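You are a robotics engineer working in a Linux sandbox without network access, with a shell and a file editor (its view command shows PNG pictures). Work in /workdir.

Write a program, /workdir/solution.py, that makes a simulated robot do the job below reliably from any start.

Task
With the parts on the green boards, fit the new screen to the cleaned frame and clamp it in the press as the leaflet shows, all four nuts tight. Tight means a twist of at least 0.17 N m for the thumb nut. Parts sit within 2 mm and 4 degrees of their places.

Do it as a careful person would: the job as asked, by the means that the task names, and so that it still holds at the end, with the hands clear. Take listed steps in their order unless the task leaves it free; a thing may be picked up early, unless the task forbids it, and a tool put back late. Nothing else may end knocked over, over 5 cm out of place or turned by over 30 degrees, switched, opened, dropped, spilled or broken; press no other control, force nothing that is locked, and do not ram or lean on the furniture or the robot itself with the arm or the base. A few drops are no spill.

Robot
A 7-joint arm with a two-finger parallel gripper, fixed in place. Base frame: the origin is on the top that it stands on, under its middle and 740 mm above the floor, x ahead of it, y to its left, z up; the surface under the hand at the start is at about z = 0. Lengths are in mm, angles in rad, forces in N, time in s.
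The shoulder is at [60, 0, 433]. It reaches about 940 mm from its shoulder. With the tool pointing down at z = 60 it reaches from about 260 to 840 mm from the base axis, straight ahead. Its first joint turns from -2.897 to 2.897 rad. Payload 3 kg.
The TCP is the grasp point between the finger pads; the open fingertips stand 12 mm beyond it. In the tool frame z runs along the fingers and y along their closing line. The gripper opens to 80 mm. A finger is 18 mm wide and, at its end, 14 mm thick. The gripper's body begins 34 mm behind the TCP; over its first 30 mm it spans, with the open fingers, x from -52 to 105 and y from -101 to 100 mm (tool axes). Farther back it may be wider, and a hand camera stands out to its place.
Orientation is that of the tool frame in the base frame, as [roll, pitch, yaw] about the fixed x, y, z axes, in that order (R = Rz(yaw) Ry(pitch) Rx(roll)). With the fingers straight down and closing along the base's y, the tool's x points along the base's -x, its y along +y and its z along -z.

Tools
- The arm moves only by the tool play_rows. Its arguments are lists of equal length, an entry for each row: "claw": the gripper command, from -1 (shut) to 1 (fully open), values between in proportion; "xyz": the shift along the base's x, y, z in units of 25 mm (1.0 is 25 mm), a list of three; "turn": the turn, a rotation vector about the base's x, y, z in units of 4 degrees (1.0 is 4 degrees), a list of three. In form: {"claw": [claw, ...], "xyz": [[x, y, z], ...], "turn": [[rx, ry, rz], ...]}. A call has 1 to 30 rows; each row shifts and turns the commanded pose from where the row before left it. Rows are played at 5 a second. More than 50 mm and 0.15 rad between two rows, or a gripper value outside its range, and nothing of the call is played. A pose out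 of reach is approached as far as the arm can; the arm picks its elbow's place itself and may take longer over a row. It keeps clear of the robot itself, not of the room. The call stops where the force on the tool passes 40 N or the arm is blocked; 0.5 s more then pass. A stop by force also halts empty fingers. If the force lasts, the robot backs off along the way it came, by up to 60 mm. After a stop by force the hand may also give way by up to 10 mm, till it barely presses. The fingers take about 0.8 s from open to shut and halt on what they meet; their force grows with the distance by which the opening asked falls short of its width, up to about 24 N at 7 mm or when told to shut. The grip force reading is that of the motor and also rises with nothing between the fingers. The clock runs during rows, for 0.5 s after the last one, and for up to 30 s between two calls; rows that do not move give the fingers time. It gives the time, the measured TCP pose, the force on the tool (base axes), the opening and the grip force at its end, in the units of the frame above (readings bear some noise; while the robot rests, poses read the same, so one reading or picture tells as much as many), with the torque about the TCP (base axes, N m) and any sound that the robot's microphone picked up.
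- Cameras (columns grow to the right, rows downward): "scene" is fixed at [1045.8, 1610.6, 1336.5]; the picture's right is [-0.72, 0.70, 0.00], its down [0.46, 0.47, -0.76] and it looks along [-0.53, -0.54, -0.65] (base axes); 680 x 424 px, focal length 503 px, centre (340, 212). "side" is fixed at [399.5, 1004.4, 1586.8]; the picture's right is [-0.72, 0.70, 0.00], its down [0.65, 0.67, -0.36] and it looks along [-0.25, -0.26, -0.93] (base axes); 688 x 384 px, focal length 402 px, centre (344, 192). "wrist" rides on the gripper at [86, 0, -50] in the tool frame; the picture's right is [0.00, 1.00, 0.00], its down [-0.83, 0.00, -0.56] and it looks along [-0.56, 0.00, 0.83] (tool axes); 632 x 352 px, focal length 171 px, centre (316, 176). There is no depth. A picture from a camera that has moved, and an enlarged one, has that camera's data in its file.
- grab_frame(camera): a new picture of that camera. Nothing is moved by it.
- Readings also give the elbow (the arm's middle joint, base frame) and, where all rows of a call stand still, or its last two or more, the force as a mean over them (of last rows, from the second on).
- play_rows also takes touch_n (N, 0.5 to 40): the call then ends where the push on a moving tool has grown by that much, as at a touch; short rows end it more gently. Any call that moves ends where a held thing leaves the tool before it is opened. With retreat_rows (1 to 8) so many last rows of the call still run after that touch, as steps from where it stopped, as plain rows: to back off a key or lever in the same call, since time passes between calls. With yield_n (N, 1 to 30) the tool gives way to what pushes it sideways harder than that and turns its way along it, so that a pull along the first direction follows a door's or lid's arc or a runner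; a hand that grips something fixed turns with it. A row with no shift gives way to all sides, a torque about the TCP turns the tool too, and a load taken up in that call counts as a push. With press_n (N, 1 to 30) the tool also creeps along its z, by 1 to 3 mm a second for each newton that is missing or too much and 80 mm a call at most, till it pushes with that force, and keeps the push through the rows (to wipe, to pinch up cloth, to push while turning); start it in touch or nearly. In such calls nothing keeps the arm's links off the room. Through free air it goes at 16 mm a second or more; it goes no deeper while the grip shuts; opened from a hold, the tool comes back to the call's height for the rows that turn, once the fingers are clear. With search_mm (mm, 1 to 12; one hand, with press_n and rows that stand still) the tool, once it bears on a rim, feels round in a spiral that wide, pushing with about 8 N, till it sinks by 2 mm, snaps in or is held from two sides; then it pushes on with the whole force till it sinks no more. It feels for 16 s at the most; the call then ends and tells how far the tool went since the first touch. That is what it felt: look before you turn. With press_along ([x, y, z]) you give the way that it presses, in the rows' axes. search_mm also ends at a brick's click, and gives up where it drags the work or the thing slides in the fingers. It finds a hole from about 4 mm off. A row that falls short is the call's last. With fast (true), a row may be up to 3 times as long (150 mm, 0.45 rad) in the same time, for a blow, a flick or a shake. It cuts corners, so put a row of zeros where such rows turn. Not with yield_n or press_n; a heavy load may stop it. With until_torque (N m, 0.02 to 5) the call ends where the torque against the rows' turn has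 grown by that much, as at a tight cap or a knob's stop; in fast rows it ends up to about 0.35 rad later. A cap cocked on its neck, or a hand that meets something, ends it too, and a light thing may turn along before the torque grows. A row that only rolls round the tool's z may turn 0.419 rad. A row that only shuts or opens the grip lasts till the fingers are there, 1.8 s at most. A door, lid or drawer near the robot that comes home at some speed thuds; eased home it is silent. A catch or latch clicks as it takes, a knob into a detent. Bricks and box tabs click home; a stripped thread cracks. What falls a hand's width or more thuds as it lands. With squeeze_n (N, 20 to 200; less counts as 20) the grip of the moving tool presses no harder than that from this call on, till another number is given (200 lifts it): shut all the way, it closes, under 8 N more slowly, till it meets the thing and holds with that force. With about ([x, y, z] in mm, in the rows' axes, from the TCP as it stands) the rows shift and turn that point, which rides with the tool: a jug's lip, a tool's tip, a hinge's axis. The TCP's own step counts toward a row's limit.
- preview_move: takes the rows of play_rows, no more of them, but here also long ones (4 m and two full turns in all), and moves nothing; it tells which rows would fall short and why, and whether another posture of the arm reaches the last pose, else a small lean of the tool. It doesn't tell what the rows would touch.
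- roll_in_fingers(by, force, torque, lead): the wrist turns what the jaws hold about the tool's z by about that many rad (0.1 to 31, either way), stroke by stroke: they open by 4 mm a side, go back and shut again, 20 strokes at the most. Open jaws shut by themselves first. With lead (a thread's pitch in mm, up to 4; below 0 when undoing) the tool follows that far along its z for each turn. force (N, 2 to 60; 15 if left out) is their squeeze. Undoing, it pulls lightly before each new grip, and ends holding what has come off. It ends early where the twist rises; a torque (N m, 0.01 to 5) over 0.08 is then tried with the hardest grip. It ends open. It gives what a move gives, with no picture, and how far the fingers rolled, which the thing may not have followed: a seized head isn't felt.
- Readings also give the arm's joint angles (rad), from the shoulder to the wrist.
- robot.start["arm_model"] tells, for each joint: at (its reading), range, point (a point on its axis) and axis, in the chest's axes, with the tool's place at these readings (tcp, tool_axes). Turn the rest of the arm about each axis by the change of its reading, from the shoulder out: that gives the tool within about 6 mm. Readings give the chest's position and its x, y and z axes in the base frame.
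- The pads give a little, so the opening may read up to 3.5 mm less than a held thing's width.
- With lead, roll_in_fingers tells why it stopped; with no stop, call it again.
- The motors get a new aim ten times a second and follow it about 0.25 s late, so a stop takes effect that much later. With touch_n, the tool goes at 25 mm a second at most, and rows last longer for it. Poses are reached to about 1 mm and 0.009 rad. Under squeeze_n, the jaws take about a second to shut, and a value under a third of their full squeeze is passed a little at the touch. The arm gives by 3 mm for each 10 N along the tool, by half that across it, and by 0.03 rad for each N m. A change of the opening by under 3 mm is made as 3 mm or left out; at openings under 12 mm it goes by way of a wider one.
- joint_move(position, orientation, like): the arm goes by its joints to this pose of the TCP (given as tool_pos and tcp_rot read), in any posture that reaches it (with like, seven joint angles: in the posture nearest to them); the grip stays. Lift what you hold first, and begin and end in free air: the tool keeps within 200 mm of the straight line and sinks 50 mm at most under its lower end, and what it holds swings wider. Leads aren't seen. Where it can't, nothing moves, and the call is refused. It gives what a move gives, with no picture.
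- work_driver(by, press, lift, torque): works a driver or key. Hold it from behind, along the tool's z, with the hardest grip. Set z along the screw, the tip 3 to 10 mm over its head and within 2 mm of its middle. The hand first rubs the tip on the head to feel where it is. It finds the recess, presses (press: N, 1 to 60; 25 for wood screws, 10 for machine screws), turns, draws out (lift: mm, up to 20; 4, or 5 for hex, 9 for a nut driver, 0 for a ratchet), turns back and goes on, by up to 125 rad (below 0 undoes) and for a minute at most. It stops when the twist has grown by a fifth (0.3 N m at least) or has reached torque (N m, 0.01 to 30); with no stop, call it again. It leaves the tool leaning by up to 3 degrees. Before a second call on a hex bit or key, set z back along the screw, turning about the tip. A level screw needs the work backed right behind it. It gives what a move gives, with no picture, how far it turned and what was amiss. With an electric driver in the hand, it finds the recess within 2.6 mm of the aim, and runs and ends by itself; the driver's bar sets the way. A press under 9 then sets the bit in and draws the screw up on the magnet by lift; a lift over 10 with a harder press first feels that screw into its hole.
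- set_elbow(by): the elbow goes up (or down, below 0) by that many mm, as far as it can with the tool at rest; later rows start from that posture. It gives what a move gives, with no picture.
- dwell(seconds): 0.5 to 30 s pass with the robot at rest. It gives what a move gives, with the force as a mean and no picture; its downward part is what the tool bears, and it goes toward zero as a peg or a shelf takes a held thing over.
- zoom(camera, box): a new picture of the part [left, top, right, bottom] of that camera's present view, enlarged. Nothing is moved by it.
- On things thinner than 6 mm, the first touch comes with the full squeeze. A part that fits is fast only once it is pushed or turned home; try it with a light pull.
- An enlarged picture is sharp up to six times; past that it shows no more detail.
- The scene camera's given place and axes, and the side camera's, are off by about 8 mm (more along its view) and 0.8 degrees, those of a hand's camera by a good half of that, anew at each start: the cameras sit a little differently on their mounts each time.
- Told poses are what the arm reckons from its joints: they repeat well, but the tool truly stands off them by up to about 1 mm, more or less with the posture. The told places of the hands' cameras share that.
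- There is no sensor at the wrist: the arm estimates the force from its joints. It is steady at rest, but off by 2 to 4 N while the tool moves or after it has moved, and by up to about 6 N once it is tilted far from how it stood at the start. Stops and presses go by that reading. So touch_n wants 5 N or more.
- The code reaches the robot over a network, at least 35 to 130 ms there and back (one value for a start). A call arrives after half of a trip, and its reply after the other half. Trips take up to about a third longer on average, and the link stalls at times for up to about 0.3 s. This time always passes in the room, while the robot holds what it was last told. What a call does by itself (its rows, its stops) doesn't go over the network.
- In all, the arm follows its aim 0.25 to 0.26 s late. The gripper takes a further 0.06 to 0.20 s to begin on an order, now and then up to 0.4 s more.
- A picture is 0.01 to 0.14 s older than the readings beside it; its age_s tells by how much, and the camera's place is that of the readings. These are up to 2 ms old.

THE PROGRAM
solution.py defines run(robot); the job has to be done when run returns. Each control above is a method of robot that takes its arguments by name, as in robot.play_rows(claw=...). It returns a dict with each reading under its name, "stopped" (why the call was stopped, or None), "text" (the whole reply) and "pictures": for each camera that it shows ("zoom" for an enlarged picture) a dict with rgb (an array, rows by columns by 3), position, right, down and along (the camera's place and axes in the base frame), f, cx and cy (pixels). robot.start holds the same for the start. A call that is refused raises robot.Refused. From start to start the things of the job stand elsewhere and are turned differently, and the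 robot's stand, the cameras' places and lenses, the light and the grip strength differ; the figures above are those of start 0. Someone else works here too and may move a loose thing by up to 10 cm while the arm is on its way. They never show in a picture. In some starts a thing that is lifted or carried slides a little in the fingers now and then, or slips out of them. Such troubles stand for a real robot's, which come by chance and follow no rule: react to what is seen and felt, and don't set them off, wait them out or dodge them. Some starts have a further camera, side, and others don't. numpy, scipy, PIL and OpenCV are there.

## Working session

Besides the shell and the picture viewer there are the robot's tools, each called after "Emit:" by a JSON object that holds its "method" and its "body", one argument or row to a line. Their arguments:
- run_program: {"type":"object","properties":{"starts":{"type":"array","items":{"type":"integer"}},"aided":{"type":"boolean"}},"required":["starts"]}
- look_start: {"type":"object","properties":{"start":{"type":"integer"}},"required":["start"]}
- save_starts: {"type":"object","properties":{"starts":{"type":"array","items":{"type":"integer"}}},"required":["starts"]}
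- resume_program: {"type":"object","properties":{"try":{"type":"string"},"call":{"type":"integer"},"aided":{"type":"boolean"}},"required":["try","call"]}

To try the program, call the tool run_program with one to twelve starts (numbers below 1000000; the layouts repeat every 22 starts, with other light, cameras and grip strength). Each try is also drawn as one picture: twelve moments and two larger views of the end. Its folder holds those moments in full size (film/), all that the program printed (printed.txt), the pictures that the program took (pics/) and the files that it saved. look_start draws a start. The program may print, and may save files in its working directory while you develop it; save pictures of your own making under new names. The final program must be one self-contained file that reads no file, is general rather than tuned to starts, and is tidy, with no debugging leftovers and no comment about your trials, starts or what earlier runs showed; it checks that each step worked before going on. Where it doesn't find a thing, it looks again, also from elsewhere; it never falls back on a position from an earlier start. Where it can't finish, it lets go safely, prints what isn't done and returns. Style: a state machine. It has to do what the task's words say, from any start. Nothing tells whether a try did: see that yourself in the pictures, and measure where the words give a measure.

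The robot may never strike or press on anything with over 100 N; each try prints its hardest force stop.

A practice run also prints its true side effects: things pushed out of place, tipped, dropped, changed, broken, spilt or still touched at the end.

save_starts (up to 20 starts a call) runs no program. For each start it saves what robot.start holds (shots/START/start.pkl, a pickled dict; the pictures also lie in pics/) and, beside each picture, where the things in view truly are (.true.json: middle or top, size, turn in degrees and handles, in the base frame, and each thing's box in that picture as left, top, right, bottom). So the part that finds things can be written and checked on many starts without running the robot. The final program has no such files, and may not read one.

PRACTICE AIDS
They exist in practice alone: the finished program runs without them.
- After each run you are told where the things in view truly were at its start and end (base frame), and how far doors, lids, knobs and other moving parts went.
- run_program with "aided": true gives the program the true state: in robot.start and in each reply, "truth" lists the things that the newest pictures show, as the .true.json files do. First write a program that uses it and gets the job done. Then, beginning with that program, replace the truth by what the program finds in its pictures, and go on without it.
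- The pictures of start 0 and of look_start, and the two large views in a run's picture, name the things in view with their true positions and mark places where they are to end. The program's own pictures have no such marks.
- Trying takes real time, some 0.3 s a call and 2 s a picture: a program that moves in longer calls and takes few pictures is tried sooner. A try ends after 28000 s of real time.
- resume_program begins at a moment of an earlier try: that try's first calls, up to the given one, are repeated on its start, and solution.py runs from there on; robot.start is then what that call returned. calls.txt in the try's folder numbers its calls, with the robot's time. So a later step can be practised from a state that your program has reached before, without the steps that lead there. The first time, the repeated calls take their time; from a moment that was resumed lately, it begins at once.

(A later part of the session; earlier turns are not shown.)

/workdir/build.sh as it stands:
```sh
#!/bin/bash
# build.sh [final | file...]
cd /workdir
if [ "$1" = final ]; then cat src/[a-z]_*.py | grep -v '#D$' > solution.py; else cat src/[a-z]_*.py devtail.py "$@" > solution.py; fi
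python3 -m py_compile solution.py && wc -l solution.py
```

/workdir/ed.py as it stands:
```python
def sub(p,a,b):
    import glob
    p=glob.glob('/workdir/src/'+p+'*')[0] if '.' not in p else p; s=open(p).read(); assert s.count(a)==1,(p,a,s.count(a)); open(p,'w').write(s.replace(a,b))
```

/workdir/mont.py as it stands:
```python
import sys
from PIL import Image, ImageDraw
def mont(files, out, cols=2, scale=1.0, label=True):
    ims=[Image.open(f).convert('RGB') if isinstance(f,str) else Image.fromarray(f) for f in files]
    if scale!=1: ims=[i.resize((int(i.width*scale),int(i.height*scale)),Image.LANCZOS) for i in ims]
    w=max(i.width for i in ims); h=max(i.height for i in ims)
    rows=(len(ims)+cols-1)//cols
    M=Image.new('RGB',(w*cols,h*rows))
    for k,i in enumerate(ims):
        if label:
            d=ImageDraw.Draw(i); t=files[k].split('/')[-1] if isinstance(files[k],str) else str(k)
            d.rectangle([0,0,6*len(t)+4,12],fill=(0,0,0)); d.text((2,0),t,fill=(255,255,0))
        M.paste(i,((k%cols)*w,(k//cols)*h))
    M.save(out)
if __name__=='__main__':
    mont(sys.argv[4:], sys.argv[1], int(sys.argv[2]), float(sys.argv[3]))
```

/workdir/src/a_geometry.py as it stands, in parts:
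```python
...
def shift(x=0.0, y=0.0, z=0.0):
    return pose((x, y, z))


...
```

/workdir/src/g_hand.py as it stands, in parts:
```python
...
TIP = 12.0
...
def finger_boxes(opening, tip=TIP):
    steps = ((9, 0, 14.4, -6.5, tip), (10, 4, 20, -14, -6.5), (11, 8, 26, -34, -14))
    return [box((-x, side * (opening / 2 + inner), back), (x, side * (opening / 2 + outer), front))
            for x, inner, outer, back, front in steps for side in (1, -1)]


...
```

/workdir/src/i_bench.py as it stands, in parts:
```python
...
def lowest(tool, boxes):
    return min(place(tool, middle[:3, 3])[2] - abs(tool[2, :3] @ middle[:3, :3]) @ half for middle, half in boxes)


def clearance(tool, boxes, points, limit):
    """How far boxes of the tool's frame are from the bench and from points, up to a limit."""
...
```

```bash
cd /workdir; grep -h gauge runs/048_start*/said.txt | cut -c1-120 | awk 'NR%8==1' | head -30; cat src/k_grips.py
```

```text
 253 L18    gauge -10.37 lean 0 T[-0.1,,0.7,-1.0] t0 y0
 474 L39    gauge -14.16 lean 0 T[0.1,0.1,0.4] t0 y0
 691 L60    gauge -7.78 lean 0 T[,0.1,,0.1,-1.0] t0 y0
 859 L76    gauge -12.75 lean 0 T[,0.1,-0.2,-1.0] t0 y0
 335 L26    gauge -6.46 lean 0 T[-0.2,-0.5,,0.2] t0 y0
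 510 L42    gauge -5.80 lean 0 T[-0.0,-0.3,,0.1] t0 y0
 320 L24    gauge -17.82 lean 0 T[,0.6,,0.1,-0.1] t0 y0
 487 L41    gauge -21.21 lean 0 T[,0.4,,0.3,-0.1] t0 y0
 312 L22    gauge -11.52 lean 0 T[0.7,0.3,0.0] t0 y0
 511 L38    gauge -12.80 lean 8 T[,0.9,,0.0,-0.1] t0 y0
 353 L27    gauge -12.36 lean 0 T[-0.0,-0.0,-0.3] t0 y0
 528 L43    gauge -7.79 lean 0 T[-0.2,,0.2,-0.2] t0 y0
 357 L27    gauge -11.95 lean 0 T[1.0,1.0,0.3] t0 y0
 529 L43    gauge -11.86 lean 0 T[0.6,0.6,0.1] t0 y0
 701 L59    gauge -10.36 lean 0 T[,0.8,,1.2,-0.8] t0 y0
 407 L32    gauge -8.04 lean 0 T[,0.0,-0.6,-0.7] t0 y0
 575 L48    gauge -6.72 lean 0 T[,0.1,,0.0,-1.4] t0 y0
 384 L30    gauge -12.07 lean 0 T[-0.9,-0.5,-0.1] t0 y0
 545 L46    gauge -8.58 lean 0 T[-1.3,-0.7,-0.5] t0 y0
 399 L28    gauge -12.12 lean 0 T[-0.8,,0.1,,0.1] t0 y0
 571 L44    gauge -11.59 lean 0 T[,0.1,,0.7,-1.1] t0 y0
 349 L26    gauge -4.78 lean 16 T[,0.4,,0.2,-0.3] t0 y0
 539 L42    gauge -4.55 lean 15 T[-0.2,-0.1,-0.2] t0 y0


# ----------------------------------------------------------------------------------------------
# Grips: how a part may be held so that it can be both taken up and set down.
# ----------------------------------------------------------------------------------------------

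PLAY = 1.8


class Grip:
    """A way to hold a part: hold is the tool's pose in the part's frame, and gap is how far from
    the part the open fingers are."""

    def __init__(self, part, hold, width, gap, cost):
        self.part, self.hold, self.width, self.gap, self.cost = part, hold, width, gap, cost

    def load(self):
        """The part's box in the tool's frame."""
        return [self.part.box(inverse(self.hold))]

    def coaxial(self):
        return self.hold[2, 2] < -0.999 and np.hypot(*self.hold[:2, 3]) < 0.5

    def fingers(self, gap=None):
        """The room that the fingers take as they shut on the part from a gap away, or let it go."""
        shut, opened = finger_boxes(self.width + 1), finger_boxes(self.width + 2 * (gap or self.gap))
        return [(pose((a + b)[:3, 3] / 2), half + abs(a - b)[:3, 3] / 2) for (a, half), (b, _) in zip(shut, opened)]


def pad_places(part, breadth, pitch):
    """Places of the TCP beside a face of a part, for a hand pitched against it, with their costs.
    A round part touches along a line, which has to lie well inside the pads."""
    bottom, top = part.body[2:]
    half, margin = (0.5, 2) if part.round else (breadth / 2, 0)
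    face = grid(np.linspace(-half, half, 41), np.linspace(bottom, top, 21))[..., [0, 2, 1]].reshape(-1, 3)
    face = place(turn(Y, -180 - pitch), face)
    wanted = min(2 * half, 18) * min(part.bite - margin, top - bottom) / (2 * half * (top - bottom))
    offsets = (0, 10, -10, 20, -20, 32, -32) if half > 40 else (0, 2, -2, 4, -4, 6.5, -6.5)
    for offset in face[:, 0].mean() + np.array(offsets):
        beside = face[abs(face[:, 0] - offset) <= 9 - margin / 2]
        for bite in part.bite * np.array([0.6, 0.8, 1, 1.25, 1.6]):
            depth = beside[:, 2].min(initial=1e3) + bite - TIP
            covered = beside[(beside[:, 2] < depth + TIP - margin) & (beside[:, 2] > depth - 6.5)]
            share = len(covered) / len(face) / wanted
            if share > (0.5 if part.round else 0.25):
                aside = abs(covered[:, 0].mean() - face[:, 0].mean()) / (15 if half > 40 else 3)
                cost = 2.5 * abs(np.log(share)) + 0.5 * abs(np.log(bite / part.bite)) + aside
                yield (offset, 0, depth), cost + abs(covered[:, 0].mean() - offset) / 6


def grips(part, where):
    """All ways to hold a part from above."""
    found = []
    yaws = (0, 180) if part.large else (0, 90, 180, 270)
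    if part.round:
        yaws = heading(where[2, :2]) + np.arange(0, 360, 15)
    places = {}
    for yaw in yaws:
        faced = where @ turn(Z, yaw)
        roll, plumb = abs(90 - angle(faced[:3, 1], Z)), np.degrees(np.arctan2(faced[2, 0], faced[2, 2]))
        breadth, width = part.body[:2] if round(yaw) % 180 == 0 else part.body[1::-1]
        pitches = (0, 8, -8, 16, -16, 26, -26, 35, -35)[:9 if part.round else 7]
        for pitch in pitches if abs(plumb) < 12 else np.arange(-180, 180, 7.5):
            lean = wrap(pitch - plumb)
            if roll < 28 and -42 < lean < 56:
                if (breadth, pitch) not in places:
                    places[breadth, pitch] = list(pad_places(part, breadth, pitch))
                for position, cost in places[breadth, pitch]:
                    hold = tool_down(yaw, pitch) @ shift(*position)
                    cost += (abs(lean) + 2 * roll) / 25
                    found += [Grip(part, hold, width, 4, cost), Grip(part, hold, width, 2, cost + 1)]
    return found


def rough_grips(part, where):
    """Ways to seize a small level part askew, so that it turns as the fingers shut."""
    found = []
    if part.folds and not part.large and tilt(where) < 12:
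        for yaw in (yaw for yaw in range(0, 360, 15) if 0 < abs(wrap(yaw, 90)) < (20 if part is STOP else 50)):
            width = np.ptp(place(turn(Z, -yaw), part.points)[:, 1])
            for (position, cost), pitch in ((p, pitch) for pitch in (0, 16, -16) for p in pad_places(part, min(part.body[:2]), pitch)):
                cost += 4 + abs(wrap(yaw, 90)) / 20 + abs(pitch) / 25
                found.append(Grip(part, tool_down(yaw, pitch) @ shift(*position), width, 2, cost))
    return found


def side_grips(part, where):
    """Ways to hold a small part that lies on its side by its top and its bottom, to carry it as it lies."""
    found = []
    if not part.large and not part.tiny and abs(tilt(where) - 90) < 25:
        bottom, top = part.body[2] if part is STOP else part.low[2], part.body[3]
        tips = shift(*place(where, (0, 0, (bottom + top) / 2)) - 0.1 * part.body[0] * Z)
        for yaw, pitch, aside in itertools.product((90, -90), (0, 16, -16, 30, -30), (0, 3, -3, 6, -6)):
            tool = tips @ tool_down(heading(where[:3, 2]) + yaw, pitch) @ shift(aside, 0, -TIP)
            cost = 4 + abs(pitch) / 25 + abs(aside) / 3
            found += [Grip(part, inverse(where) @ tool, top - bottom, gap, cost - gap / 2) for gap in (4, 2)]
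    return found


def crowding(tool, boxes, points, margin):
    """How much points get in the way of boxes of the tool's frame."""
    local = place(inverse(tool), points[points[:, 2] > lowest(tool, boxes) - margin])
    return np.clip(1 - distance_to(local, boxes) / margin, 0, 2).sum()


class Berth:
    """Where a part is to be set down: the poses that will do with their costs, the level on which
    the fingers would land, the points that they must keep clear of, how far the part may drop, and
    how far the hand may lean."""

    def __init__(self, poses, floor, points, drop, lean):
        self.poses, self.floor, self.drop, self.lean = poses, floor, drop, lean
        self.points = near(points, poses[0][1][:3, 3], 75)


def attitudes(grip, where):
    """How a held part may be let go on the bench: the tilt at which it comes to rest, how far it
    has to topple for that, and its turn."""
    part, axis = grip.part, grip.hold[:3, 1]
    if abs(axis[2]) > 0.7:
        return [(90, 0, pose(axes=where[:3, :3]))]
    side = np.sign(np.cross(Z, where[:3, 2]) @ where[:3, :3] @ axis + 1e-9)
    rests = part.rests[1:] if part is STOP and tilt(where) > 20 else part.rests
    steepest = {0: 45 if part.tiny else 18, 50: 0, 90: 9 if part.tiny else 18}
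    return [(rest, beyond, turn(axis, side * (rest + beyond))) for rest in rests for beyond in range(0, steepest[rest] + 1, 9)
            if rest + beyond <= tilt(where) + 4 * (not beyond)] or [(0, 0, np.eye(4))]


class Planner:
    """Chooses grips."""

    def __init__(self, scout):
        self.scout, self.chain = scout, scout.arm.chain
        self.stretches = {}

    def stretch(self, tool):
        """How awkward it is for the arm to come down to about a pose; inf if it can't."""
        key = tuple(np.round(np.r_[tool[:3, 3] / 15, 30 * tool[:3, 0], 30 * tool[:3, 2]]))
        if key not in self.stretches:
            low = self.chain.solve(tool)
            high = None if low is None else self.chain.solve(shift(z=50) @ tool)
            wrist = np.inf if high is None else max(abs(low[4]), abs(high[4]))
            self.stretches[key] = 2 * max(wrist - 1, 0) + self.chain.twist_cost(tool) / 2
        return self.stretches[key]

    def strain(self, tool, points):
        """How awkward a pose is for the hand's body and for the arm; inf if it can't be taken."""
        if lowest(tool, HAND_BOXES) < 7 or self.stretch(tool) == np.inf:
            return np.inf
        tall = near(self.scout.tall, tool[:3, 3], 330)
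        if any(clearance(shift(z=rise) @ tool, HAND_BOXES, tall, room) < room for rise, room in ((0, 6), (30, 8))):
            return np.inf
        crowded = crowding(tool, HAND_BOXES, points, 6)
        return np.inf if crowded > 12 else crowded / 4 + self.stretch(tool)

    def shortfall(self, grip, tool, berth):
        """How far above its berth a part is when the fingers can go no lower."""
        fingers = grip.fingers(PLAY)
        least = max(berth.floor + 0.3 - lowest(tool, fingers), 0)
        for rise in np.arange(least, berth.drop + 0.01, 0.5):
            if clearance(shift(z=rise) @ tool, fingers, berth.points, 0.3) >= 0.3:
                return rise
        return np.inf

    def choose(self, options, where, points, berths, barred=()):
        """The best of some grips on a part amid points, and the pose in which to set it down; None if
        there is none. berths gives the berth for a grip. Tool poses like the barred ones are avoided."""
        if not options:
            return None
        part = options[0].part
        bottom = place(where, part.points)[:, 2].min()
        floor = max(bottom, 0) + 0.6 if bottom < 8 else bottom - 2
        points = near(points, where[:3, 3], 160)
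        points = points[(distance_to(points, [part.box(where)]) > 2.5) & (points[:, 2] > min(bottom, 5) + 2)]
        solid_points = near(self.scout.press_points(), where[:3, 3], 160)
        close, solid_close = (near(cloud, where[:3, 3], 75) for cloud in (points, solid_points))
        best, choice, known = np.inf, None, {}
        for grip in sorted(options, key=lambda grip: grip.cost):
            if grip.cost >= best:
                break
            tool, fingers = where @ grip.hold, grip.fingers()
            if lowest(tool, fingers) < floor or clearance(tool, fingers, solid_close, 0.3) < 0.3:
                continue
            cost = grip.cost + min(crowding(tool, fingers, close, 1.5) / 4, 8)
            cost += 3 * sum(abs(tool[:3, 1] @ other[:3, 1]) > 0.9 for other in barred)
            cost += 3 * sum(abs(difference(tool, other)[3:]).max() < 0.1 for other in barred)
            cost += self.strain(tool, np.vstack([points, solid_points])) if cost < best else 0
            eye = place(tool @ shift(z=-25), self.scout.camera.mount[:3, 3])
            berth = berths(grip) if cost < best and self.scout.in_sight(where[:3, 3], eye, 5) else None
            for extra, goal in berth.poses if berth else ():
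                key = np.round(goal @ grip.hold, 2).tobytes() + bytes([int(grip.width)])
                if key not in known and cost + extra < best:
                    known[key] = self.awkwardness(grip, goal @ grip.hold, berth)
                if cost + extra + known.get(key, np.inf) < best:
                    best, choice = cost + extra + known[key], (grip, goal)
        if choice: say('plan', part.name, 'cost %.1f' % best, 'w', choice[0].width, 'gap', choice[0].gap, choice[0].hold[:3, 3], 'lean %.0f %.0f' % tuple(angle((w @ choice[0].hold)[:3, 2], -Z) for w in (where, choice[1])))  #D
        return choice

    def resting(self, grip, where, points):
        """The pose in which the shut fingers rest on a part and on nothing else, upright if there is room."""
        sides = (np.arange(-size, size + 1) / 2 for size in grip.part.body[:2])
        face = place(where, grid(*sides, grip.part.high[2]).reshape(-1, 3))
        leaning = where @ grip.hold
        plumb = shift(*place(leaning, (0, 0, TIP))) @ tool_down(heading(leaning[:3, 1]) - 90)
        solid_points, points = (near(cloud, where[:3, 3], 160) for cloud in (self.scout.press_points(), points))
        points = points[distance_to(points, [grip.part.box(where)]) > 2.5]
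        options = []
        for tool, x, y in itertools.product((plumb, leaning), (0, 6, -6), (0, 10, -10)):
            cost = 3 * (tool is leaning) + np.hypot(x, y) / 6
            local = place(inverse(tool @ shift(x, y)), face)
            tool = tool @ shift(x, y, local[(abs(local[:, :2]) < (9, 14)).all(1), 2].min(initial=-50) - TIP)
            cost += 50 * (clearance(tool, finger_boxes(0), solid_points, 1) < 1 or lowest(tool, finger_boxes(0)) > face[:, 2].max() + 1)
            cost += crowding(tool, finger_boxes(0), points, 1) / 4 + self.strain(tool, np.vstack([points, solid_points]))
            options.append((cost, tool))
        return min(options, key=lambda option: option[0])[1]

    def rightings(self, spot):
        """For each way that a part on its side may point at a spot, how awkward it is to lean the hand over it."""
        points = near(np.vstack([self.scout.low, self.scout.press_points()]), spot[:3, 3], 160)
        return {yaw: min(2 * self.strain(spot @ shift(z=16) @ tool_down(yaw, 45), points), 10) for yaw in range(0, 360, 45)}

    def bench_berths(self, where, spot):
        """For each grip, a berth on the bench in which a part that lies anyhow is as nearly upright as
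        may be. One that stays on its side has to lie so that the hand can lean over to right it."""
        rightings = self.rightings(spot)

        def berth(grip):
            part, poses = grip.part, []
            for rest, beyond, attitude in attitudes(grip, where):
                attitude = turn(Z, -heading(attitude[:3, 2]) if rest else 0) @ attitude
                landed = shift(z=-place(attitude, part.points)[:, 2].min()) @ attitude
                poses += [(rest / 4 + beyond / 8 + (rightings[yaw] if rest else 0), spot @ turn(Z, yaw) @ landed)
                          for yaw in range(0, 360, 180 if part.large else 45)]
            poses.sort(key=lambda option: option[0])
            return Berth(poses, spot[2, 3] + 0.3, np.zeros((0, 3)), 4 if part.tiny else 1.5, 60)

        return berth

    def twister(self, where):
        """An upright grip on a nut that is on its stud, with the wrist wound back for a stroke."""
        yaw = heading(where[:3, 3] - self.chain.shoulder) + 105 - heading(where[:3, 0])
        return Grip(NUT, tool_down(yaw) @ shift(z=NUT.bite - NUT.body[3] - TIP), NUT.body[1], 4, 0)

    def awkwardness(self, grip, tool, berth):
        lean = angle(tool[:3, 2], -Z)
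        rise = self.shortfall(grip, tool, berth) if lean < berth.lean else np.inf
        if rise == np.inf:
            return rise
        points = np.vstack([near(self.scout.low, tool[:3, 3], 160), berth.points])
        return lean / 15 + 2 * rise / max(berth.drop, 1) + self.strain(shift(z=rise) @ tool, points)
```

```bash
cd /workdir; diff old/src_032/k_grips.py src/k_grips.py; cat src/g_hand.py
```

```text
93,95c93,96
<         for yaw, pitch in itertools.product((90, -90), (0, 16, -16, 30, -30)):
<             tool = tips @ tool_down(heading(where[:3, 2]) + yaw, pitch) @ shift(z=-TIP)
<             found += [Grip(part, inverse(where) @ tool, top - bottom, gap, 4 + abs(pitch) / 25 - gap / 2) for gap in (4, 2)]
---
>         for yaw, pitch, aside in itertools.product((90, -90), (0, 16, -16, 30, -30), (0, 3, -3, 6, -6)):
>             tool = tips @ tool_down(heading(where[:3, 2]) + yaw, pitch) @ shift(aside, 0, -TIP)
>             cost = 4 + abs(pitch) / 25 + abs(aside) / 3
>             found += [Grip(part, inverse(where) @ tool, top - bottom, gap, cost - gap / 2) for gap in (4, 2)]
199c200
<         """The pose in which the shut fingers rest on top of a part, upright if there is room for that."""
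---
>         """The pose in which the shut fingers rest on a part and on nothing else, upright if there is room."""
204,210c205,215
<         solid_points = self.scout.press_points()
<         for tool in (plumb, leaning):
<             local = place(inverse(tool), face)
<             tool = tool @ shift(z=local[(abs(local[:, :2]) < (9, 14)).all(1), 2].min(initial=50) - TIP)
<             if clearance(tool, finger_boxes(0), solid_points, 1) >= 1 and self.strain(tool, np.vstack([points, solid_points])) < 6:
<                 break
<         return tool
---
>         solid_points, points = (near(cloud, where[:3, 3], 160) for cloud in (self.scout.press_points(), points))
>         points = points[distance_to(points, [grip.part.box(where)]) > 2.5]
>         options = []
>         for tool, x, y in itertools.product((plumb, leaning), (0, 6, -6), (0, 10, -10)):
>             cost = 3 * (tool is leaning) + np.hypot(x, y) / 6
>             local = place(inverse(tool @ shift(x, y)), face)
>             tool = tool @ shift(x, y, local[(abs(local[:, :2]) < (9, 14)).all(1), 2].min(initial=-50) - TIP)
>             cost += 50 * (clearance(tool, finger_boxes(0), solid_points, 1) < 1 or lowest(tool, finger_boxes(0)) > face[:, 2].max() + 1)
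>             cost += crowding(tool, finger_boxes(0), points, 1) / 4 + self.strain(tool, np.vstack([points, solid_points]))
>             options.append((cost, tool))
>         return min(options, key=lambda option: option[0])[1]
235,238c240,242
<         """An upright grip on a nut that is on its stud."""
<         holds = [tool_down(yaw) @ shift(z=NUT.bite - NUT.body[3] - TIP) for yaw in range(0, 360, 30)]
<         points = self.scout.press_points()
<         return Grip(NUT, min(holds, key=lambda hold: self.strain(where @ hold, points)), NUT.body[1], 4, 0)
---
>         """An upright grip on a nut that is on its stud, with the wrist wound back for a stroke."""
>         yaw = heading(where[:3, 3] - self.chain.shoulder) + 105 - heading(where[:3, 0])
>         return Grip(NUT, tool_down(yaw) @ shift(z=NUT.bite - NUT.body[3] - TIP), NUT.body[1], 4, 0)


# ----------------------------------------------------------------------------------------------
# The robot's own shape and reach.
# ----------------------------------------------------------------------------------------------

TIP = 12.0
HAND_BOXES = [box((-32, -101, -110), (32, 101, -34)), box((-53, -35, -90), (-32, 35, -44)),
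              box((32, -30, -100), (97, 30, -48)), box((97, -30, -100), (112, 30, -60)),
              box((-62, -62, -300), (62, 62, -110))]


def finger_boxes(opening, tip=TIP):
    steps = ((9, 0, 14.4, -6.5, tip), (10, 4, 20, -14, -6.5), (11, 8, 26, -34, -14))
    return [box((-x, side * (opening / 2 + inner), back), (x, side * (opening / 2 + outer), front))
            for x, inner, outer, back, front in steps for side in (1, -1)]


def finger_model(opening):
    """The edges of the fingers that the wrist camera sees, in the tool's frame."""
    lines = (((9.0, 9.39, -5.5), (9.0, 9.39, 8.2), Y, -1), ((8.87, 14.29, -5.5), (8.87, 14.29, 8.2), Y, 0),
             ((9.0, 1.5, 9.17), (9.0, 8.4, 9.17), Z, -1), ((-8.0, 1.5, -6.22), (-8.0, 7.0, -6.22), -Z, -1),
             ((9.2, 17.0, -8.63), (10.24, 23.51, -20.0), Y, 0))
    model = Model()
    for start, end, outward, contrast in lines:
        model += edge_model(np.linspace(start, end, 12), unit(np.subtract(end, start)), X, X, outward, 0, contrast)
    model += skin_model(np.linspace((9, 3, -4), (9, 7, 7), 8), X, DARK)
    model = model.at(shift(y=opening / 2))
    return model + model.at(np.diag([1.0, -1, 1, 1]))


class Chain:
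    """The arm's kinematics, for telling what is in easy reach."""

    def __init__(self, start):
        model, chest = start["arm_model"], np.array(start["chest position"])
        self.at, self.axes = np.array(model["at"]), unit(model["axis"])
        self.points = np.array(model["point"]) + chest
        self.low, self.high = np.transpose(model["range"])
        self.tool = pose(model["tcp"] + chest, Rotation.from_matrix(np.transpose(model["tool_axes"])).as_matrix())
        self.shoulder = self.points[0]

    def forward(self, joints):
        """The tool's pose and how it moves with each joint."""
        link, points, axes = np.eye(4), [], []
        rotations = Rotation.from_rotvec(self.axes * (joints - self.at)[:, None]).as_matrix()
        for rotation, point, axis in zip(rotations, self.points, self.axes):
            points.append(place(link, point))
            axes.append(link[:3, :3] @ axis)
            link = link @ pose(point - rotation @ point, rotation)
        tool = link @ self.tool
        return tool, np.c_[np.cross(axes, tool[:3, 3] - points), axes].T

    def polar(self, tool):
        """A tool pose as bearing, radius, height, the wrist's twist, and lean (three numbers)."""
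        away = tool[:3, 3] - self.shoulder
        lean = unit(np.cross(-Z, tool[:3, 2])) * np.radians(angle(-Z, tool[:3, 2]))
        yaw = heading(Rotation.from_rotvec(-lean).apply(-tool[:3, 0]))
        return np.r_[heading(away), np.hypot(*away[:2]), tool[2, 3], wrap(yaw - heading(away) - 45) + 45, lean]

    def unpolar(self, values):
        bearing, radius, height, twist = values[:4]
        position = self.shoulder * (1, 1, 0) + place(turn(Z, bearing), (radius, 0, height))
        return nudge(np.r_[position, values[4:]]) @ tool_down(bearing + twist)

    def twist_cost(self, tool):
        """Grows toward the ends of the wrist's turn, where the elbow would swing aside."""
        return max(abs(self.polar(tool)[3] - 45) - 100, 0) / 12

    def cramp(self, tool):
        """Grows toward the base, where the wrist passes through its straight posture."""
        return max(340 - self.polar(tool)[1], 0) / 40

    def solve(self, goal):
        """Joint angles with the elbow up that hold the tool at a pose; None if it is out of reach."""
        values = self.polar(goal)
        joints = np.array([np.radians(values[0]), 0.5, 0, 2.0, 0, 0.7, -np.radians(values[3])])
        across = place(turn(Z, values[0]), Y)
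        in_plane = self.unpolar(np.r_[values[:4], across * (across @ values[4:])])
        weights = np.array([1, 1, 1, 300, 300, 300])
        low, high = self.low + (0.1, 0.1, 0.1, 0.55, 0.1, 0.02, 0.15), self.high - (0.1, 0.1, 0.1, 0.02, 0.1, 0.1, 0.15)
        for target, rounds in ((in_plane, 8), (goal, 30)):
            for _ in range(rounds):
                tool, change = self.forward(joints)
                error, change = difference(target, tool) * weights, change * weights[:, None]
                if np.linalg.norm(error) < 0.5:
                    break
                held = ((joints <= low) | (joints >= high)) * 1e4
                step = np.linalg.solve(change.T @ change + np.diag(50 + held), change.T @ error)
                joints = np.clip(joints + step * min(1, 0.4 / abs(step).max()), low, high)
        return joints if np.linalg.norm(error) < 0.5 else None
```

```bash
cd /workdir; cat > /tmp/e.py <<'E'
from ed import sub
sub('k_', '''            tool = tool @ shift(x, y, local[(abs(local[:, :2]) < (9, 14)).all(1), 2].min(initial=-50) - TIP)
            cost += 50 * (clearance(tool, finger_boxes(0), solid_points, 1) < 1 or lowest(tool, finger_boxes(0)) > face[:, 2].max() + 1)
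''', '''            under = local[(abs(local[:, :2]) < (9, 14)).all(1), 2]
            tool = tool @ shift(x, y, under.min(initial=50) - TIP)
            cost += 100 * (len(under) < 16) + 50 * (clearance(tool, finger_boxes(0), solid_points, 1) < 1)
''')
E
python3 /tmp/e.py 2>&1 || (cp /tmp/e.py ./e_.py; python3 e_.py); ./build.sh; cat off.py; ./S 048_start56 55 160 | cut -c1-170; ./S 048_start20 0 80 | cut -c1-170
```

```text
2540 solution.py
import glob,pickle,time,os,sys,re
for _f in sorted(glob.glob('/workdir/src/[a-z]_*.py')): exec(compile(open(_f).read(),_f,'exec'))
exec(compile(open('/workdir/devtail.py').read(),'devtail.py','exec'))
_d=open('/workdir/dev.py').read(); exec(_d[_d.index('def toolpose'):_d.index('def unpack')])
from mont import mont
print=_print; say=_print
def snapshot(j): pass
def keep(*a,**k): pass
def views(e): return [unpack(d) for d in e['views']]
def u8(v): return np.clip(v.image.balanced(),0,255).astype("u1")
def put(e): pass
class Fake:
    class Refused(Exception): pass
    def __init__(s,start): s.start=start; s.n=0
    def preview_move(s,**k): return {'text':''}
def offline(run,call=None):
    global SPY
    L=load(run); st=L.get('start') or pickle.load(open(f"/workdir/shots/{run.split('start')[1]}/start.pkl",'rb'))
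    SPY=Fake(st); job=Job(SPY)
    if call: restore(job,run,call)
    return job,L['log']
def cloud(V): return thinned(agreed(relief(V, np.arange(-4, 50, 1.0), 2), 1.5), 1.5)
  61 L1   press [565.8 289.8  12.4] 45.06009525849972
  61 L1   STEP 0 plate park
  61 L1   leads plate [0.83, 0.6, 0.57, 0.5, 0.5, 0.36, 0.27]
  68 L1   examine plate [781.6 453.3  28.2] -> [781.9 454.5  29.4] tilt 0 belief 0.58 T[,0.1,-0.5,,0.6] t1 y0
  68 L2   plan plate cost 6.0 w 22 gap 4 [0.6 1.3 9.7] lean 35 35
  69 L2     spot [ 66.7 261.6 -12.4] tilt 0
  73 L2     pre [-0.3  0.0 -0.1] belief 0.49 T[,0.4,-0.5,,0.6] t1 y0
  78 L3     at [-0.5  0.2  0.4] [-2.3  0.4 -1.2]
  79 L3     shut 21.5 [-0.4 -0.1  0.6] [-1.5  0.6 -1.7]
  87 L3     down [0.9 0.5 0.3] [-0.6 -0.3  5.3]
  99 L4   around [781.9 454.5  29.4] 4
  99 L4   STEP 0 end stop 
  99 L4   leads end stop [1.27, 1.23, 0.55, 0.45, 0.38, 0.37, 0.35]
 107 L4   examine end stop [437.4 196.1  13.0] -> [437.6 195.9  13.9] tilt 0 belief 0.86 T[0.4,0.1,0.1] t0 y0
 107 L5   plan end stop cost 0.0 w 16 gap 4 [-0.0 -0.0 13.5] lean 0 0
 112 L5     pre [-0.1  0.1 -0.4] belief 0.03 T[-81.5,-60.0,,-0.9] t90 y0
 112 L6   >> Trouble: the end stop isn't where it was
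 112 L6     in state pick
 121 L6   examine end stop [437.6 195.9  13.9] -> [447.2 204.2   1.6] tilt 23 belief 0.09 T[-91.2,-68.2,,11.4] t90 y1
 139 L8   around [437.6 195.9   0.0] 9
 139 L8   leads end stop [1.23, 0.94, 0.54, 0.55, 0.45, 0.38, 0.37]
 146 L8   examine end stop [567.1 -23.9   8.5] -> [568.4 -23.6   8.8] tilt 0 belief 0.81 T[-0.4,,0.6,,0.2] t0 y0
 146 L9   >> Trouble: there is no way to take hold of the end stop
 146 L9     in state plan_aside
 155 L9   examine end stop [568.4 -23.6   8.8] -> [568.3 -23.4   8.8] tilt 0 belief 0.78 T[-0.3,,0.4,,0.2] t0 y0
 155 L10  >> Trouble: there is no way to take hold of the end stop
 155 L10    in state plan_aside
   4 L0     press? 60 0.89 0.73 0.51 [565.3 216.3  11.9] 44.96038504658501
  44 L1   survey 16
  61 L1   press [566.0 219.1  12.2] 45.010550948224136
  61 L1   STEP 0 plate park
  61 L1   leads plate [0.92, 0.65, 0.63, 0.6, 0.59, 0.5, 0.5]
  68 L1   examine plate [816.2 378.0  20.2] -> [815.2 378.4  26.1] tilt 11 belief 0.54 T[-0.2,,0.6,-0.1] t11 y0
  68 L2   >> Trouble: there is no way to take hold of the plate
  68 L2     in state plan_aside
  75 L2   examine plate [815.2 378.4  26.1] -> [815.0 378.1  26.3] tilt 11 belief 0.54 T[-0.0,,0.9,-0.3] t11 y0
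  75 L3   >> Trouble: there is no way to take hold of the plate
  75 L3     in state plan_aside
```

View /workdir/runs/048_start20/film.png

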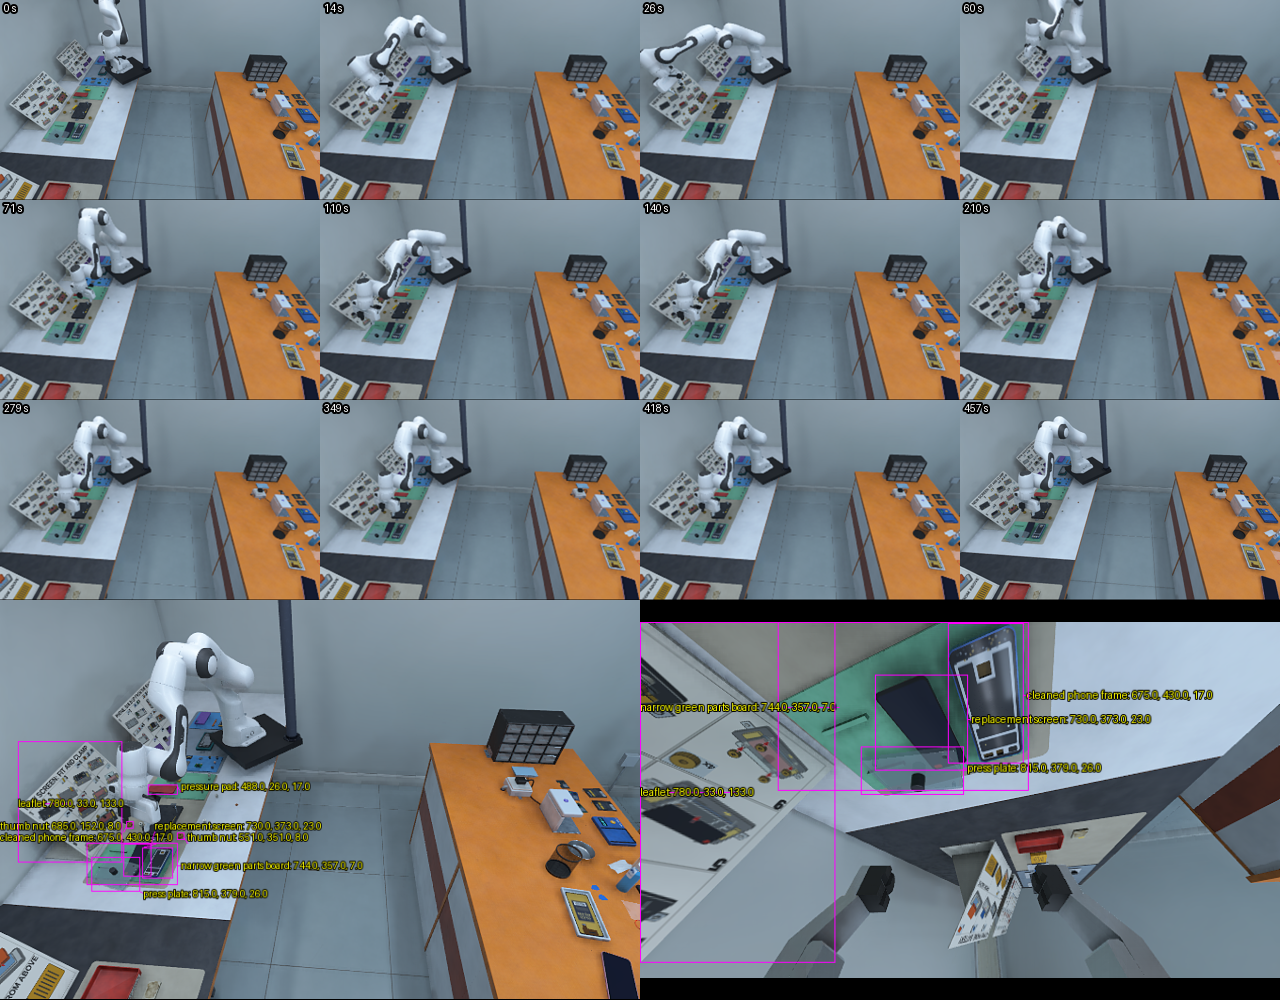

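```bash
cd /workdir; cat src/j_scout.py; sed -n 1,184p src/c_things.py | grep -n "Part(\|^[A-Z_]* = " | cut -c1-220
```

```text
class Scout:
    """Looks at the bench, keeps its map, and takes the hand from place to place."""

    HEADROOM = 60.0

    def __init__(self, arm, camera):
        self.arm, self.camera = arm, camera
        self.press = self.frame = None
        self.tall = robot_skin(arm.chain.shoulder)
        self.low = np.zeros((0, 3))
        self.fitted = []
        self.surveys = []

    def press_points(self):
        """The press with all that has been fitted to it."""
        return np.vstack([place(self.press, PRESS_POINTS)] + [place(where, part.points) for part, where in self.fitted])

    def over(self, tool, height):
        """Two poses over a pose: the same, raised as far toward a height as the arm can, and one to
        swing from. That one keeps off the base, and doesn't lean where the wrist would flip."""
        chain = self.arm.chain
        values = chain.polar(tool)
        raised = [shift(z=rise) @ tool for rise in np.linspace(max(height - tool[2, 3], 0), 0, 6)]
        first = raised[0] if values[1] > 330 else next((p for p in raised if chain.solve(p) is not None), tool)
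        values[1:3] = np.maximum(values[1:3], (300, height))
        values[4:] *= values[1] > 640
        return [first, chain.unpolar(values)]

    def way(self, start, goal, boxes, margin=10.0):
        """The stations of the lowest clear way between two poses; None if there is none."""
        ends = [start, goal, self.over(start, 0)[1], self.over(goal, 0)[1]]
        headroom = self.HEADROOM + 10 * any(part is PLATE for part, _ in self.fitted)
        base = max(p[2, 3] - lowest(p, boxes) for p in ends) + headroom
        room = min(clearance(p, boxes, self.tall, margin) for p in (start, goal)) - 3
        for height in np.arange(max(base, min(start[2, 3], goal[2, 3])), 480, 30):
            stations = self.over(start, height) + self.over(goal, height)[::-1]
            if all(clearance(p, boxes, self.tall, margin) >= room for p in self.arm.arcs(start, stations, 15)):
                return stations + [goal]
        return None

    def can_visit(self, goals, boxes):
        """Whether there is a clear way through the goals that the arm can follow. The robot is asked
        only as far as the first cramped goal, after which the arm may have to unwind."""
        self.unwind()
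        ways = [self.way(before, goal, boxes) for before, goal in zip([self.arm.tool] + goals, goals)]
        count = next((i + 1 for i, goal in enumerate(goals) if self.arm.chain.cramp(goal)), len(goals))
        return None not in ways and self.arm.can_follow(sum(ways[:count], []))

    def unwind(self, load=()):
        """Brings a contorted arm into an easy posture, high over the bench."""
        arm = self.arm
        if not arm.contorted():
            return
        bearing, radius, height, twist = arm.chain.polar(arm.tool)[:4]
        arm.play(arm.steps_through([shift(z=max(130 - height, 0)) @ arm.tool], 25))
        for outward, upward in ((420, 260), (440, 340), (450, 430)):
            goal = arm.chain.unpolar(np.r_[bearing, outward, upward, np.clip(twist, -45, 135), 0, 0, 0])
            if radius < 500 and clearance(goal, self.hand(load), self.tall, 50) >= 50 and arm.take_posture(goal):
                say('  unwound', arm.joints)  #D
                return

    def hand(self, load=()):
        return HAND_BOXES + finger_boxes(self.arm.opening) + list(load)

    def travel(self, goal, load=(), opening=None):
        """Goes up, across and down to a pose. The fingers may be set to an opening on top."""
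        arm = self.arm
        self.unwind(load)
        stations = self.way(arm.tool, goal, self.hand(load))
        if stations is None:
            raise OutOfReach("there is no clear way")
        if stations[0][2, 3] > arm.tool[2, 3] + 3:
            arm.move(stations[0])
        poses = [arm.tool] + arm.arcs(arm.tool, stations[1:-1])
        arm.move(*[p for last, p in zip(poses, poses[1:]) if abs(difference(p, last)).max() > 0.02] or stations[-2:-1])
        arm.raise_elbow()
        if opening is not None:
            arm.set_opening(opening)
        if not load:
            if stations[-2][2, 3] > goal[2, 3] + 1:
                arm.move(goal, stride=30)
        elif arm.feel(goal, 5, 8) and np.linalg.norm((arm.tool - goal)[:3, 3]) > 3:
            raise Obstructed("something is in the way")

    def eye_at(self, point, yaw, pitch):
        """The tool's pose that has the camera at a point."""
        turned = tool_down(yaw, pitch)
        return shift(*(point - place(turned, self.camera.mount[:3, 3]))) @ turned

    def lookout(self, bearing, radius=450):
        return self.arm.chain.unpolar(np.r_[bearing, radius, 430, 0, 0, 0, 0]) @ turn(Y, 12)

    def round_mast(self):
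        """Frees an arm that is caught behind the mast on its stand, by going the other way round."""
        arm = self.arm
        start = arm.chain.polar(arm.tool)
        for bearing, radius in ((start[0], 580), (140, 580), (175, 450)):
            goal = arm.chain.unpolar(np.r_[bearing, radius, 400, start[3:]])
            arm.play(arm.steps_through(arm.arc(arm.tool, goal), 30))
            say('  off mast', arm.tool[:3, 3], arm.joints, arm.reply['elbow'])  #D
        for bearing in (-150, -100, -50, 0):
            arm.take_posture(self.lookout(bearing, 380))
            say('  round', arm.tool[:3, 3], arm.joints, arm.reply['elbow'])  #D

    def find_press(self):
        """Looks for the press from high up, and from further sides till it is clear where its arrow points."""
        start = self.arm.chain.polar(self.arm.tool)[0]
        first = min(start, 85)
        if not self.arm.take_posture(self.lookout(first)) and start > first:
            self.round_mast()
        for bearing in sorted((first, 0, 60, -60, -120), key=lambda b: abs(b - first)):
            lead, where = self.sight_press(bearing)
            if where is not None:
                break
        else:
            raise Trouble("the press isn't to be seen")
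        for aside in (0, 22, -22):
            if lead < 0.1:
                other = self.sight_press(heading(where[:3, 3] - self.arm.chain.shoulder) + aside)
                lead, where = other if other[0] > lead else (lead, where)
        self.press = upright(where)

    def sight_press(self, bearing):
        """Looks along a bearing. Gives by how much the press fits better than it would the other way round,
        and its pose, which is None if it isn't in view."""
        arm, camera = self.arm, self.camera
        if not arm.take_posture(self.lookout(bearing)):
            return 0, None
        view = camera.zoom((60, 0, 572, 212))
        below = pose((*view.eye[:2], 12)) @ turn(Z, bearing) @ shift(x=120)
        for _, guess in search(PRESS, [view], below, leans([Z], range(0, 360, 5)), (330, 550, 0), 5.0, 3):
            close = camera.shoot_around(guess[:3, 3], 125)
            (score, guess), (rival, _) = search(PRESS, [close], guess, leans([Z], np.r_[-8:9:2, 172:189:2]), (16, 16, 6), 2.0, 2)
            where, share = fit(PRESS, guess, [close], (4, 3, 2, 1.5, 1), (30, 30, 5, 0.003, 0.003, 1))
            say('  press?', '%.0f %.2f %.2f %.2f' % (bearing, score, rival, share), where[:3, 3], heading(where[:3, 0]))  #D
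            if score + share > 1:
                return score - rival, where
        return 0, None

    def overhead(self, eye, pitch):
        """A clear and reachable pose near the one that has the camera at a point; None if there is none."""
        tool = self.eye_at(eye, heading(-self.press[:3, 1]), pitch)
        away = (tool[:3, 3] - self.arm.chain.shoulder) * (1, 1, 0)
        tool = shift(*(unit(away) * np.clip(np.linalg.norm(away), 300, 760) - away)) @ tool
        for _ in range(12):
            if self.arm.chain.solve(tool) is None:
                tool = shift(*(unit(away) * (20 if np.linalg.norm(away) < 450 else -20))) @ tool
            elif clearance(tool, self.hand(), self.tall, 20) < 20:
                tool = shift(z=30) @ tool
            else:
                return tool
        return None

    def pictures_from(self, eyes, pitch, bounds):
        views = []
        for tool in (self.overhead(eye, pitch) for eye in eyes):
            if tool is None or any(np.linalg.norm((tool - view.tool)[:3, 3]) < 40 for view in views):
                continue
            poses = self.arm.arc(self.arm.tool, tool)
            if views and not self.arm.contorted() and all(clearance(p, self.hand(), self.tall, 15) >= 15 for p in poses):
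                self.arm.move(*poses)
            else:
                self.travel(tool)
            views.append(self.camera.zoom(bounds))
        return views

    def fly_over(self, middle, columns, rows, height):
        spots = [(x, y, height) for i, y in enumerate(rows) for x in columns[::(-1) ** i]]
        eyes = place(pose(np.multiply(middle, (1, 1, 0)), self.press[:3, :3]), spots)
        return self.pictures_from(eyes, 25, self.camera.MIDDLE)

    def survey_bench(self, aside=0):
        """Flies over the whole bench and maps it. The first time, it also notes what stands tall."""
        views = self.fly_over(self.press[:3, 3] + aside, (-340, -160, 20, 200), (280, 140, 0, -140), 420)
        if not self.surveys:
            eyes = place(self.press, ((-60, 60, 420), (-130, 60, 460), (-130, 130, 410), (-200, 60, 420)))
            fronts = self.pictures_from(eyes, -18, self.camera.WIDE)
            self.press = self.camera.calibrate(PRESS, self.press, views + fronts, (6, 4, 3, 2, 1.5))
            things = tall_things(agreed(relief(fronts, np.arange(-10, 310, 4.0), 2), 6))
            self.tall = np.vstack([self.tall, things, back_wall(self.press, things)])
        self.surveys.append(Survey(views, self.press[:3, 3], 620, bool(self.surveys)))
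        self.low = thinned(agreed(self.surveys[-1].clouds, 3), 2)
        keep('survey', views, low=self.low, tall=self.tall, press=self.press, args=(self.press[:3, 3], 620, len(self.surveys) > 1)); say('survey', len(views))  #D

    def survey_around(self, middle, reach=170):
        """Looks over a part of the bench from lower down, and maps it anew."""
        views = self.fly_over(middle + 35 * self.press[:3, 1], (-90, 0, 90), (90, 0, -90), 250)
        if len(views) > 2:
            self.surveys.append(Survey(views, middle, reach, True))
            fresh = near(thinned(agreed(self.surveys[-1].clouds, 2.5), 2), middle, reach)
            self.low = np.vstack([self.low[np.hypot(*(self.low - middle)[:, :2].T) > reach], fresh])
            keep('around', views, args=(middle, reach, True)); say('around', middle, len(views))  #D

    def in_sight(self, point, eye, margin):
        """Whether the line of sight to a point passes the tall things by a margin."""
        tall = near(self.tall, point, np.linalg.norm(eye - point) + margin)
        return cKDTree(np.linspace(eye, point, 40)).query(tall)[0].min(initial=np.inf) > margin

    def viewpoints(self, target, height, yaws=()):
        """Three clear and reachable poses from which the camera sees a point from different sides."""
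        arm, boxes = self.arm, self.hand()
        now = heading(-arm.tool[:3, 0])
        patterns = ((0, ((-0.55, 0.4), (-0.55, -0.4), (0.03, 0))), (15, ((-0.45, 0.4), (-0.45, -0.4), (0.25, 0))),
                    (-20, ((-1.1, 0.35), (-1.1, -0.35), (-0.5, 0))))
        options = []
        for yaw, (pitch, offsets), aside, scale in itertools.product(
                yaws if len(yaws) else now + np.arange(0, 360, 30), patterns, (0, 0.45, -0.45), (1, 1.25, 1.6, 2.2)):
            eyes = [target + place(turn(Z, yaw), (x, y + aside, 1)) * height * scale for x, y in offsets]
            tools = [self.eye_at(eye, yaw, pitch) for eye in eyes]
            cost = abs(wrap(yaw - now)) / 120 + abs(pitch) / 5 + 3 * abs(aside) + 6 * (scale - 1)
            options.append((cost + max(arm.chain.twist_cost(tool) + arm.chain.cramp(tool) for tool in tools), eyes, tools))
        for _, eyes, tools in sorted(options, key=lambda option: option[0]):
            if (all(clearance(shift(z=rise) @ tool, boxes, self.tall, 15) >= 15 for tool in tools for rise in (0, 50, 100))
                    and all(self.in_sight(target + 15 * Z, eye, 10) for eye in eyes)
                    and all(arm.chain.solve(tool) is not None for tool in tools)):
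                tools.sort(key=lambda tool: np.linalg.norm((tool - arm.tool)[:3, 3]))
                if self.can_visit(tools, boxes):
                    return tools
        raise OutOfReach("there is no place to look from")

    def inspect(self, target, large, yaws=()):
        """Three close pictures of a place, for a large part or a small one."""
        views = []
        for tool in self.viewpoints(target, 190 if large else 160, yaws):
            self.travel(tool)
            views.append(self.camera.shoot_around(target, 95 if large else 45))
        return views

    def measure_press(self):
        middle, camera = self.press[:3, 3], self.camera
        views = self.inspect(middle, True, [heading(-self.press[:3, 1]) + a for a in (0, 20, -20)])
        self.arm.set_opening(30)
        camera.look_at_fingers()
        self.arm.set_opening(80)
        views += self.inspect(middle, True, [heading(self.press[:3, 0]) + a for a in (0, 20, -20)])
        self.press = camera.calibrate(PRESS, self.press, views, (3, 2, 1.5, 1, 0.8, 0.6, 0.6))

    def forget(self, part, where):
        """Takes a part off the map. Under a large one there may be a rest that was hidden."""
        self.low = self.low[distance_to(self.low, [part.box(where)]) > 9]
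        if part.large and tilt(where) < 5:
            rest = patch(rectangle(*(1.5 * part.high[:2])), part.low[2] - 3, 6).skin[:, POINT]
            self.low = np.vstack([self.low, place(where, rest)])

    def note_obstacle(self, point):
        """Puts something that was felt near a point on the map."""
        self.low = np.vstack([self.low, patch(circle(40, point[:2]), 12, 4).skin[:, POINT]])

    def free_spots(self, part, wish, taken):
        """Level poses on the bench with room for a part, the handiest and the nearest to a wish first.
        taken: points that are known to belong to things."""
        extents = [np.percentile(place(inverse(self.press), points), (2, 98), axis=0)
                   for points in (self.surveys[0].bare_top(), self.low[abs(self.low[:, 2]) < 4])]
        low, high = np.min(extents, (0, 1))[:2], np.max(extents, (0, 1))[:2]
        middles = grid(*(np.arange(a, b, 12) for a, b in zip(low, high)), -self.press[2, 3]).reshape(-1, 3)
        away = np.hypot(*(place(self.press, middles) - self.arm.chain.shoulder)[:, :2].T)
        middles, away = middles[(away > 330) & (away < 740)], away[(away > 330) & (away < 740)]
        solid_points = np.vstack([self.low[self.low[:, 2] > 2.5], self.press_points(), self.tall, taken])
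        things, marks, tall = (cKDTree(place(inverse(self.press), points)[:, :2]) for points in (solid_points, self.low, self.tall))
        cost = np.linalg.norm(place(self.press, middles) - wish, axis=1) + 2 * np.maximum(abs(away - 540) - 80, 0)
        cost += 8 * np.maximum(160 - tall.query(middles[:, :2])[0], 0) + 4 * np.maximum(30 - marks.query(middles[:, :2])[0], 0)
        if part.large:
            footprint, margin = grid(*np.linspace(part.low, part.high, 13).T[:2]).reshape(-1, 3), 9
        else:
            footprint, margin = np.zeros((1, 3)), part.radius + 12
        spots = []
        for turned in leans([Z], range(0, 180, 30) if part.large else [0]):
            covered = (middles[:, None] + place(turned, footprint))[..., :2]
            room = things.query(covered, distance_upper_bound=margin + 30)[0].min(1) - margin
            inside = np.minimum(covered - low, high - covered).min((1, 2)) - (0 if part.large else 50)
            total = cost + 5 * np.maximum(30 - room, 0) + 2 * np.maximum(30 - inside, 0)
            spots += [(total[i], self.press @ shift(*middles[i]) @ turned) for i in np.flatnonzero((room > 0) & (inside > 0))]
        return [spot for _, spot in sorted(spots, key=lambda spot: spot[0])]
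16:PRESS_OUTLINE = rectangle(184.8, 108.6, 6)
152:STOP = Part("end stop", stop_model(), 2, YELLOW, leans([Y], (25, 70, 135, 180)) + leans([X], (15, 90)),
154:FRAME = Part("frame", frame_model(), 1, (5, 30), SLANTS,
156:READER = Part("fingerprint reader", lens_model(10.9, 11.9, 5.9, 2.1, ORANGE), 2, ORANGE, TUMBLES,
158:EARPIECE = Part("earpiece", earpiece_model(), 2, (-1, 30), TUMBLES, (7, 13, -1.9, 1.9), bite=2.2, entry=4, drop=6, floor=2,
160:SELFIE = Part("selfie camera", lens_model(8.7, 8.7, 6.5, 2.45, PALE), 4, (-1, 30), TUMBLES, (9, 9, -1.8, 2),
162:SCREEN = Part("screen", screen_model(), 1, (1, 30), SLANTS,
164:PAD = Part("pad", solid(rectangle(126, 52, 6), -2.4, 3.2, 4, RED), 2, RED, SLANTS,
166:SLEEVE = Part("sleeve", sleeve_model(), 0, (9, 32), leans([Y], (25, 50, 70, 90)),
168:PLATE = Part("plate", plate_model(), 2, (26, 62), SLANTS, (22, 22, -7, 15.2), bite=16, entry=17, drop=0, floor=-7)
169:NUT = Part("thumb nut", nut_model(), 0, YELLOW, leans([Y], (20, 43, 65, 90, 135, 180)),
171:KINDS = (STOP, FRAME, READER, EARPIECE, SELFIE, SCREEN, PAD, SLEEVE, PLATE, NUT)
174:CROSSWISE = [STUDS[i] for i in (0, 2, 1, 3)]
175:STEPS = ([(STOP, PRESS, (x, 0, 1.5)) for x in (-76.85, 76.85)]
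```

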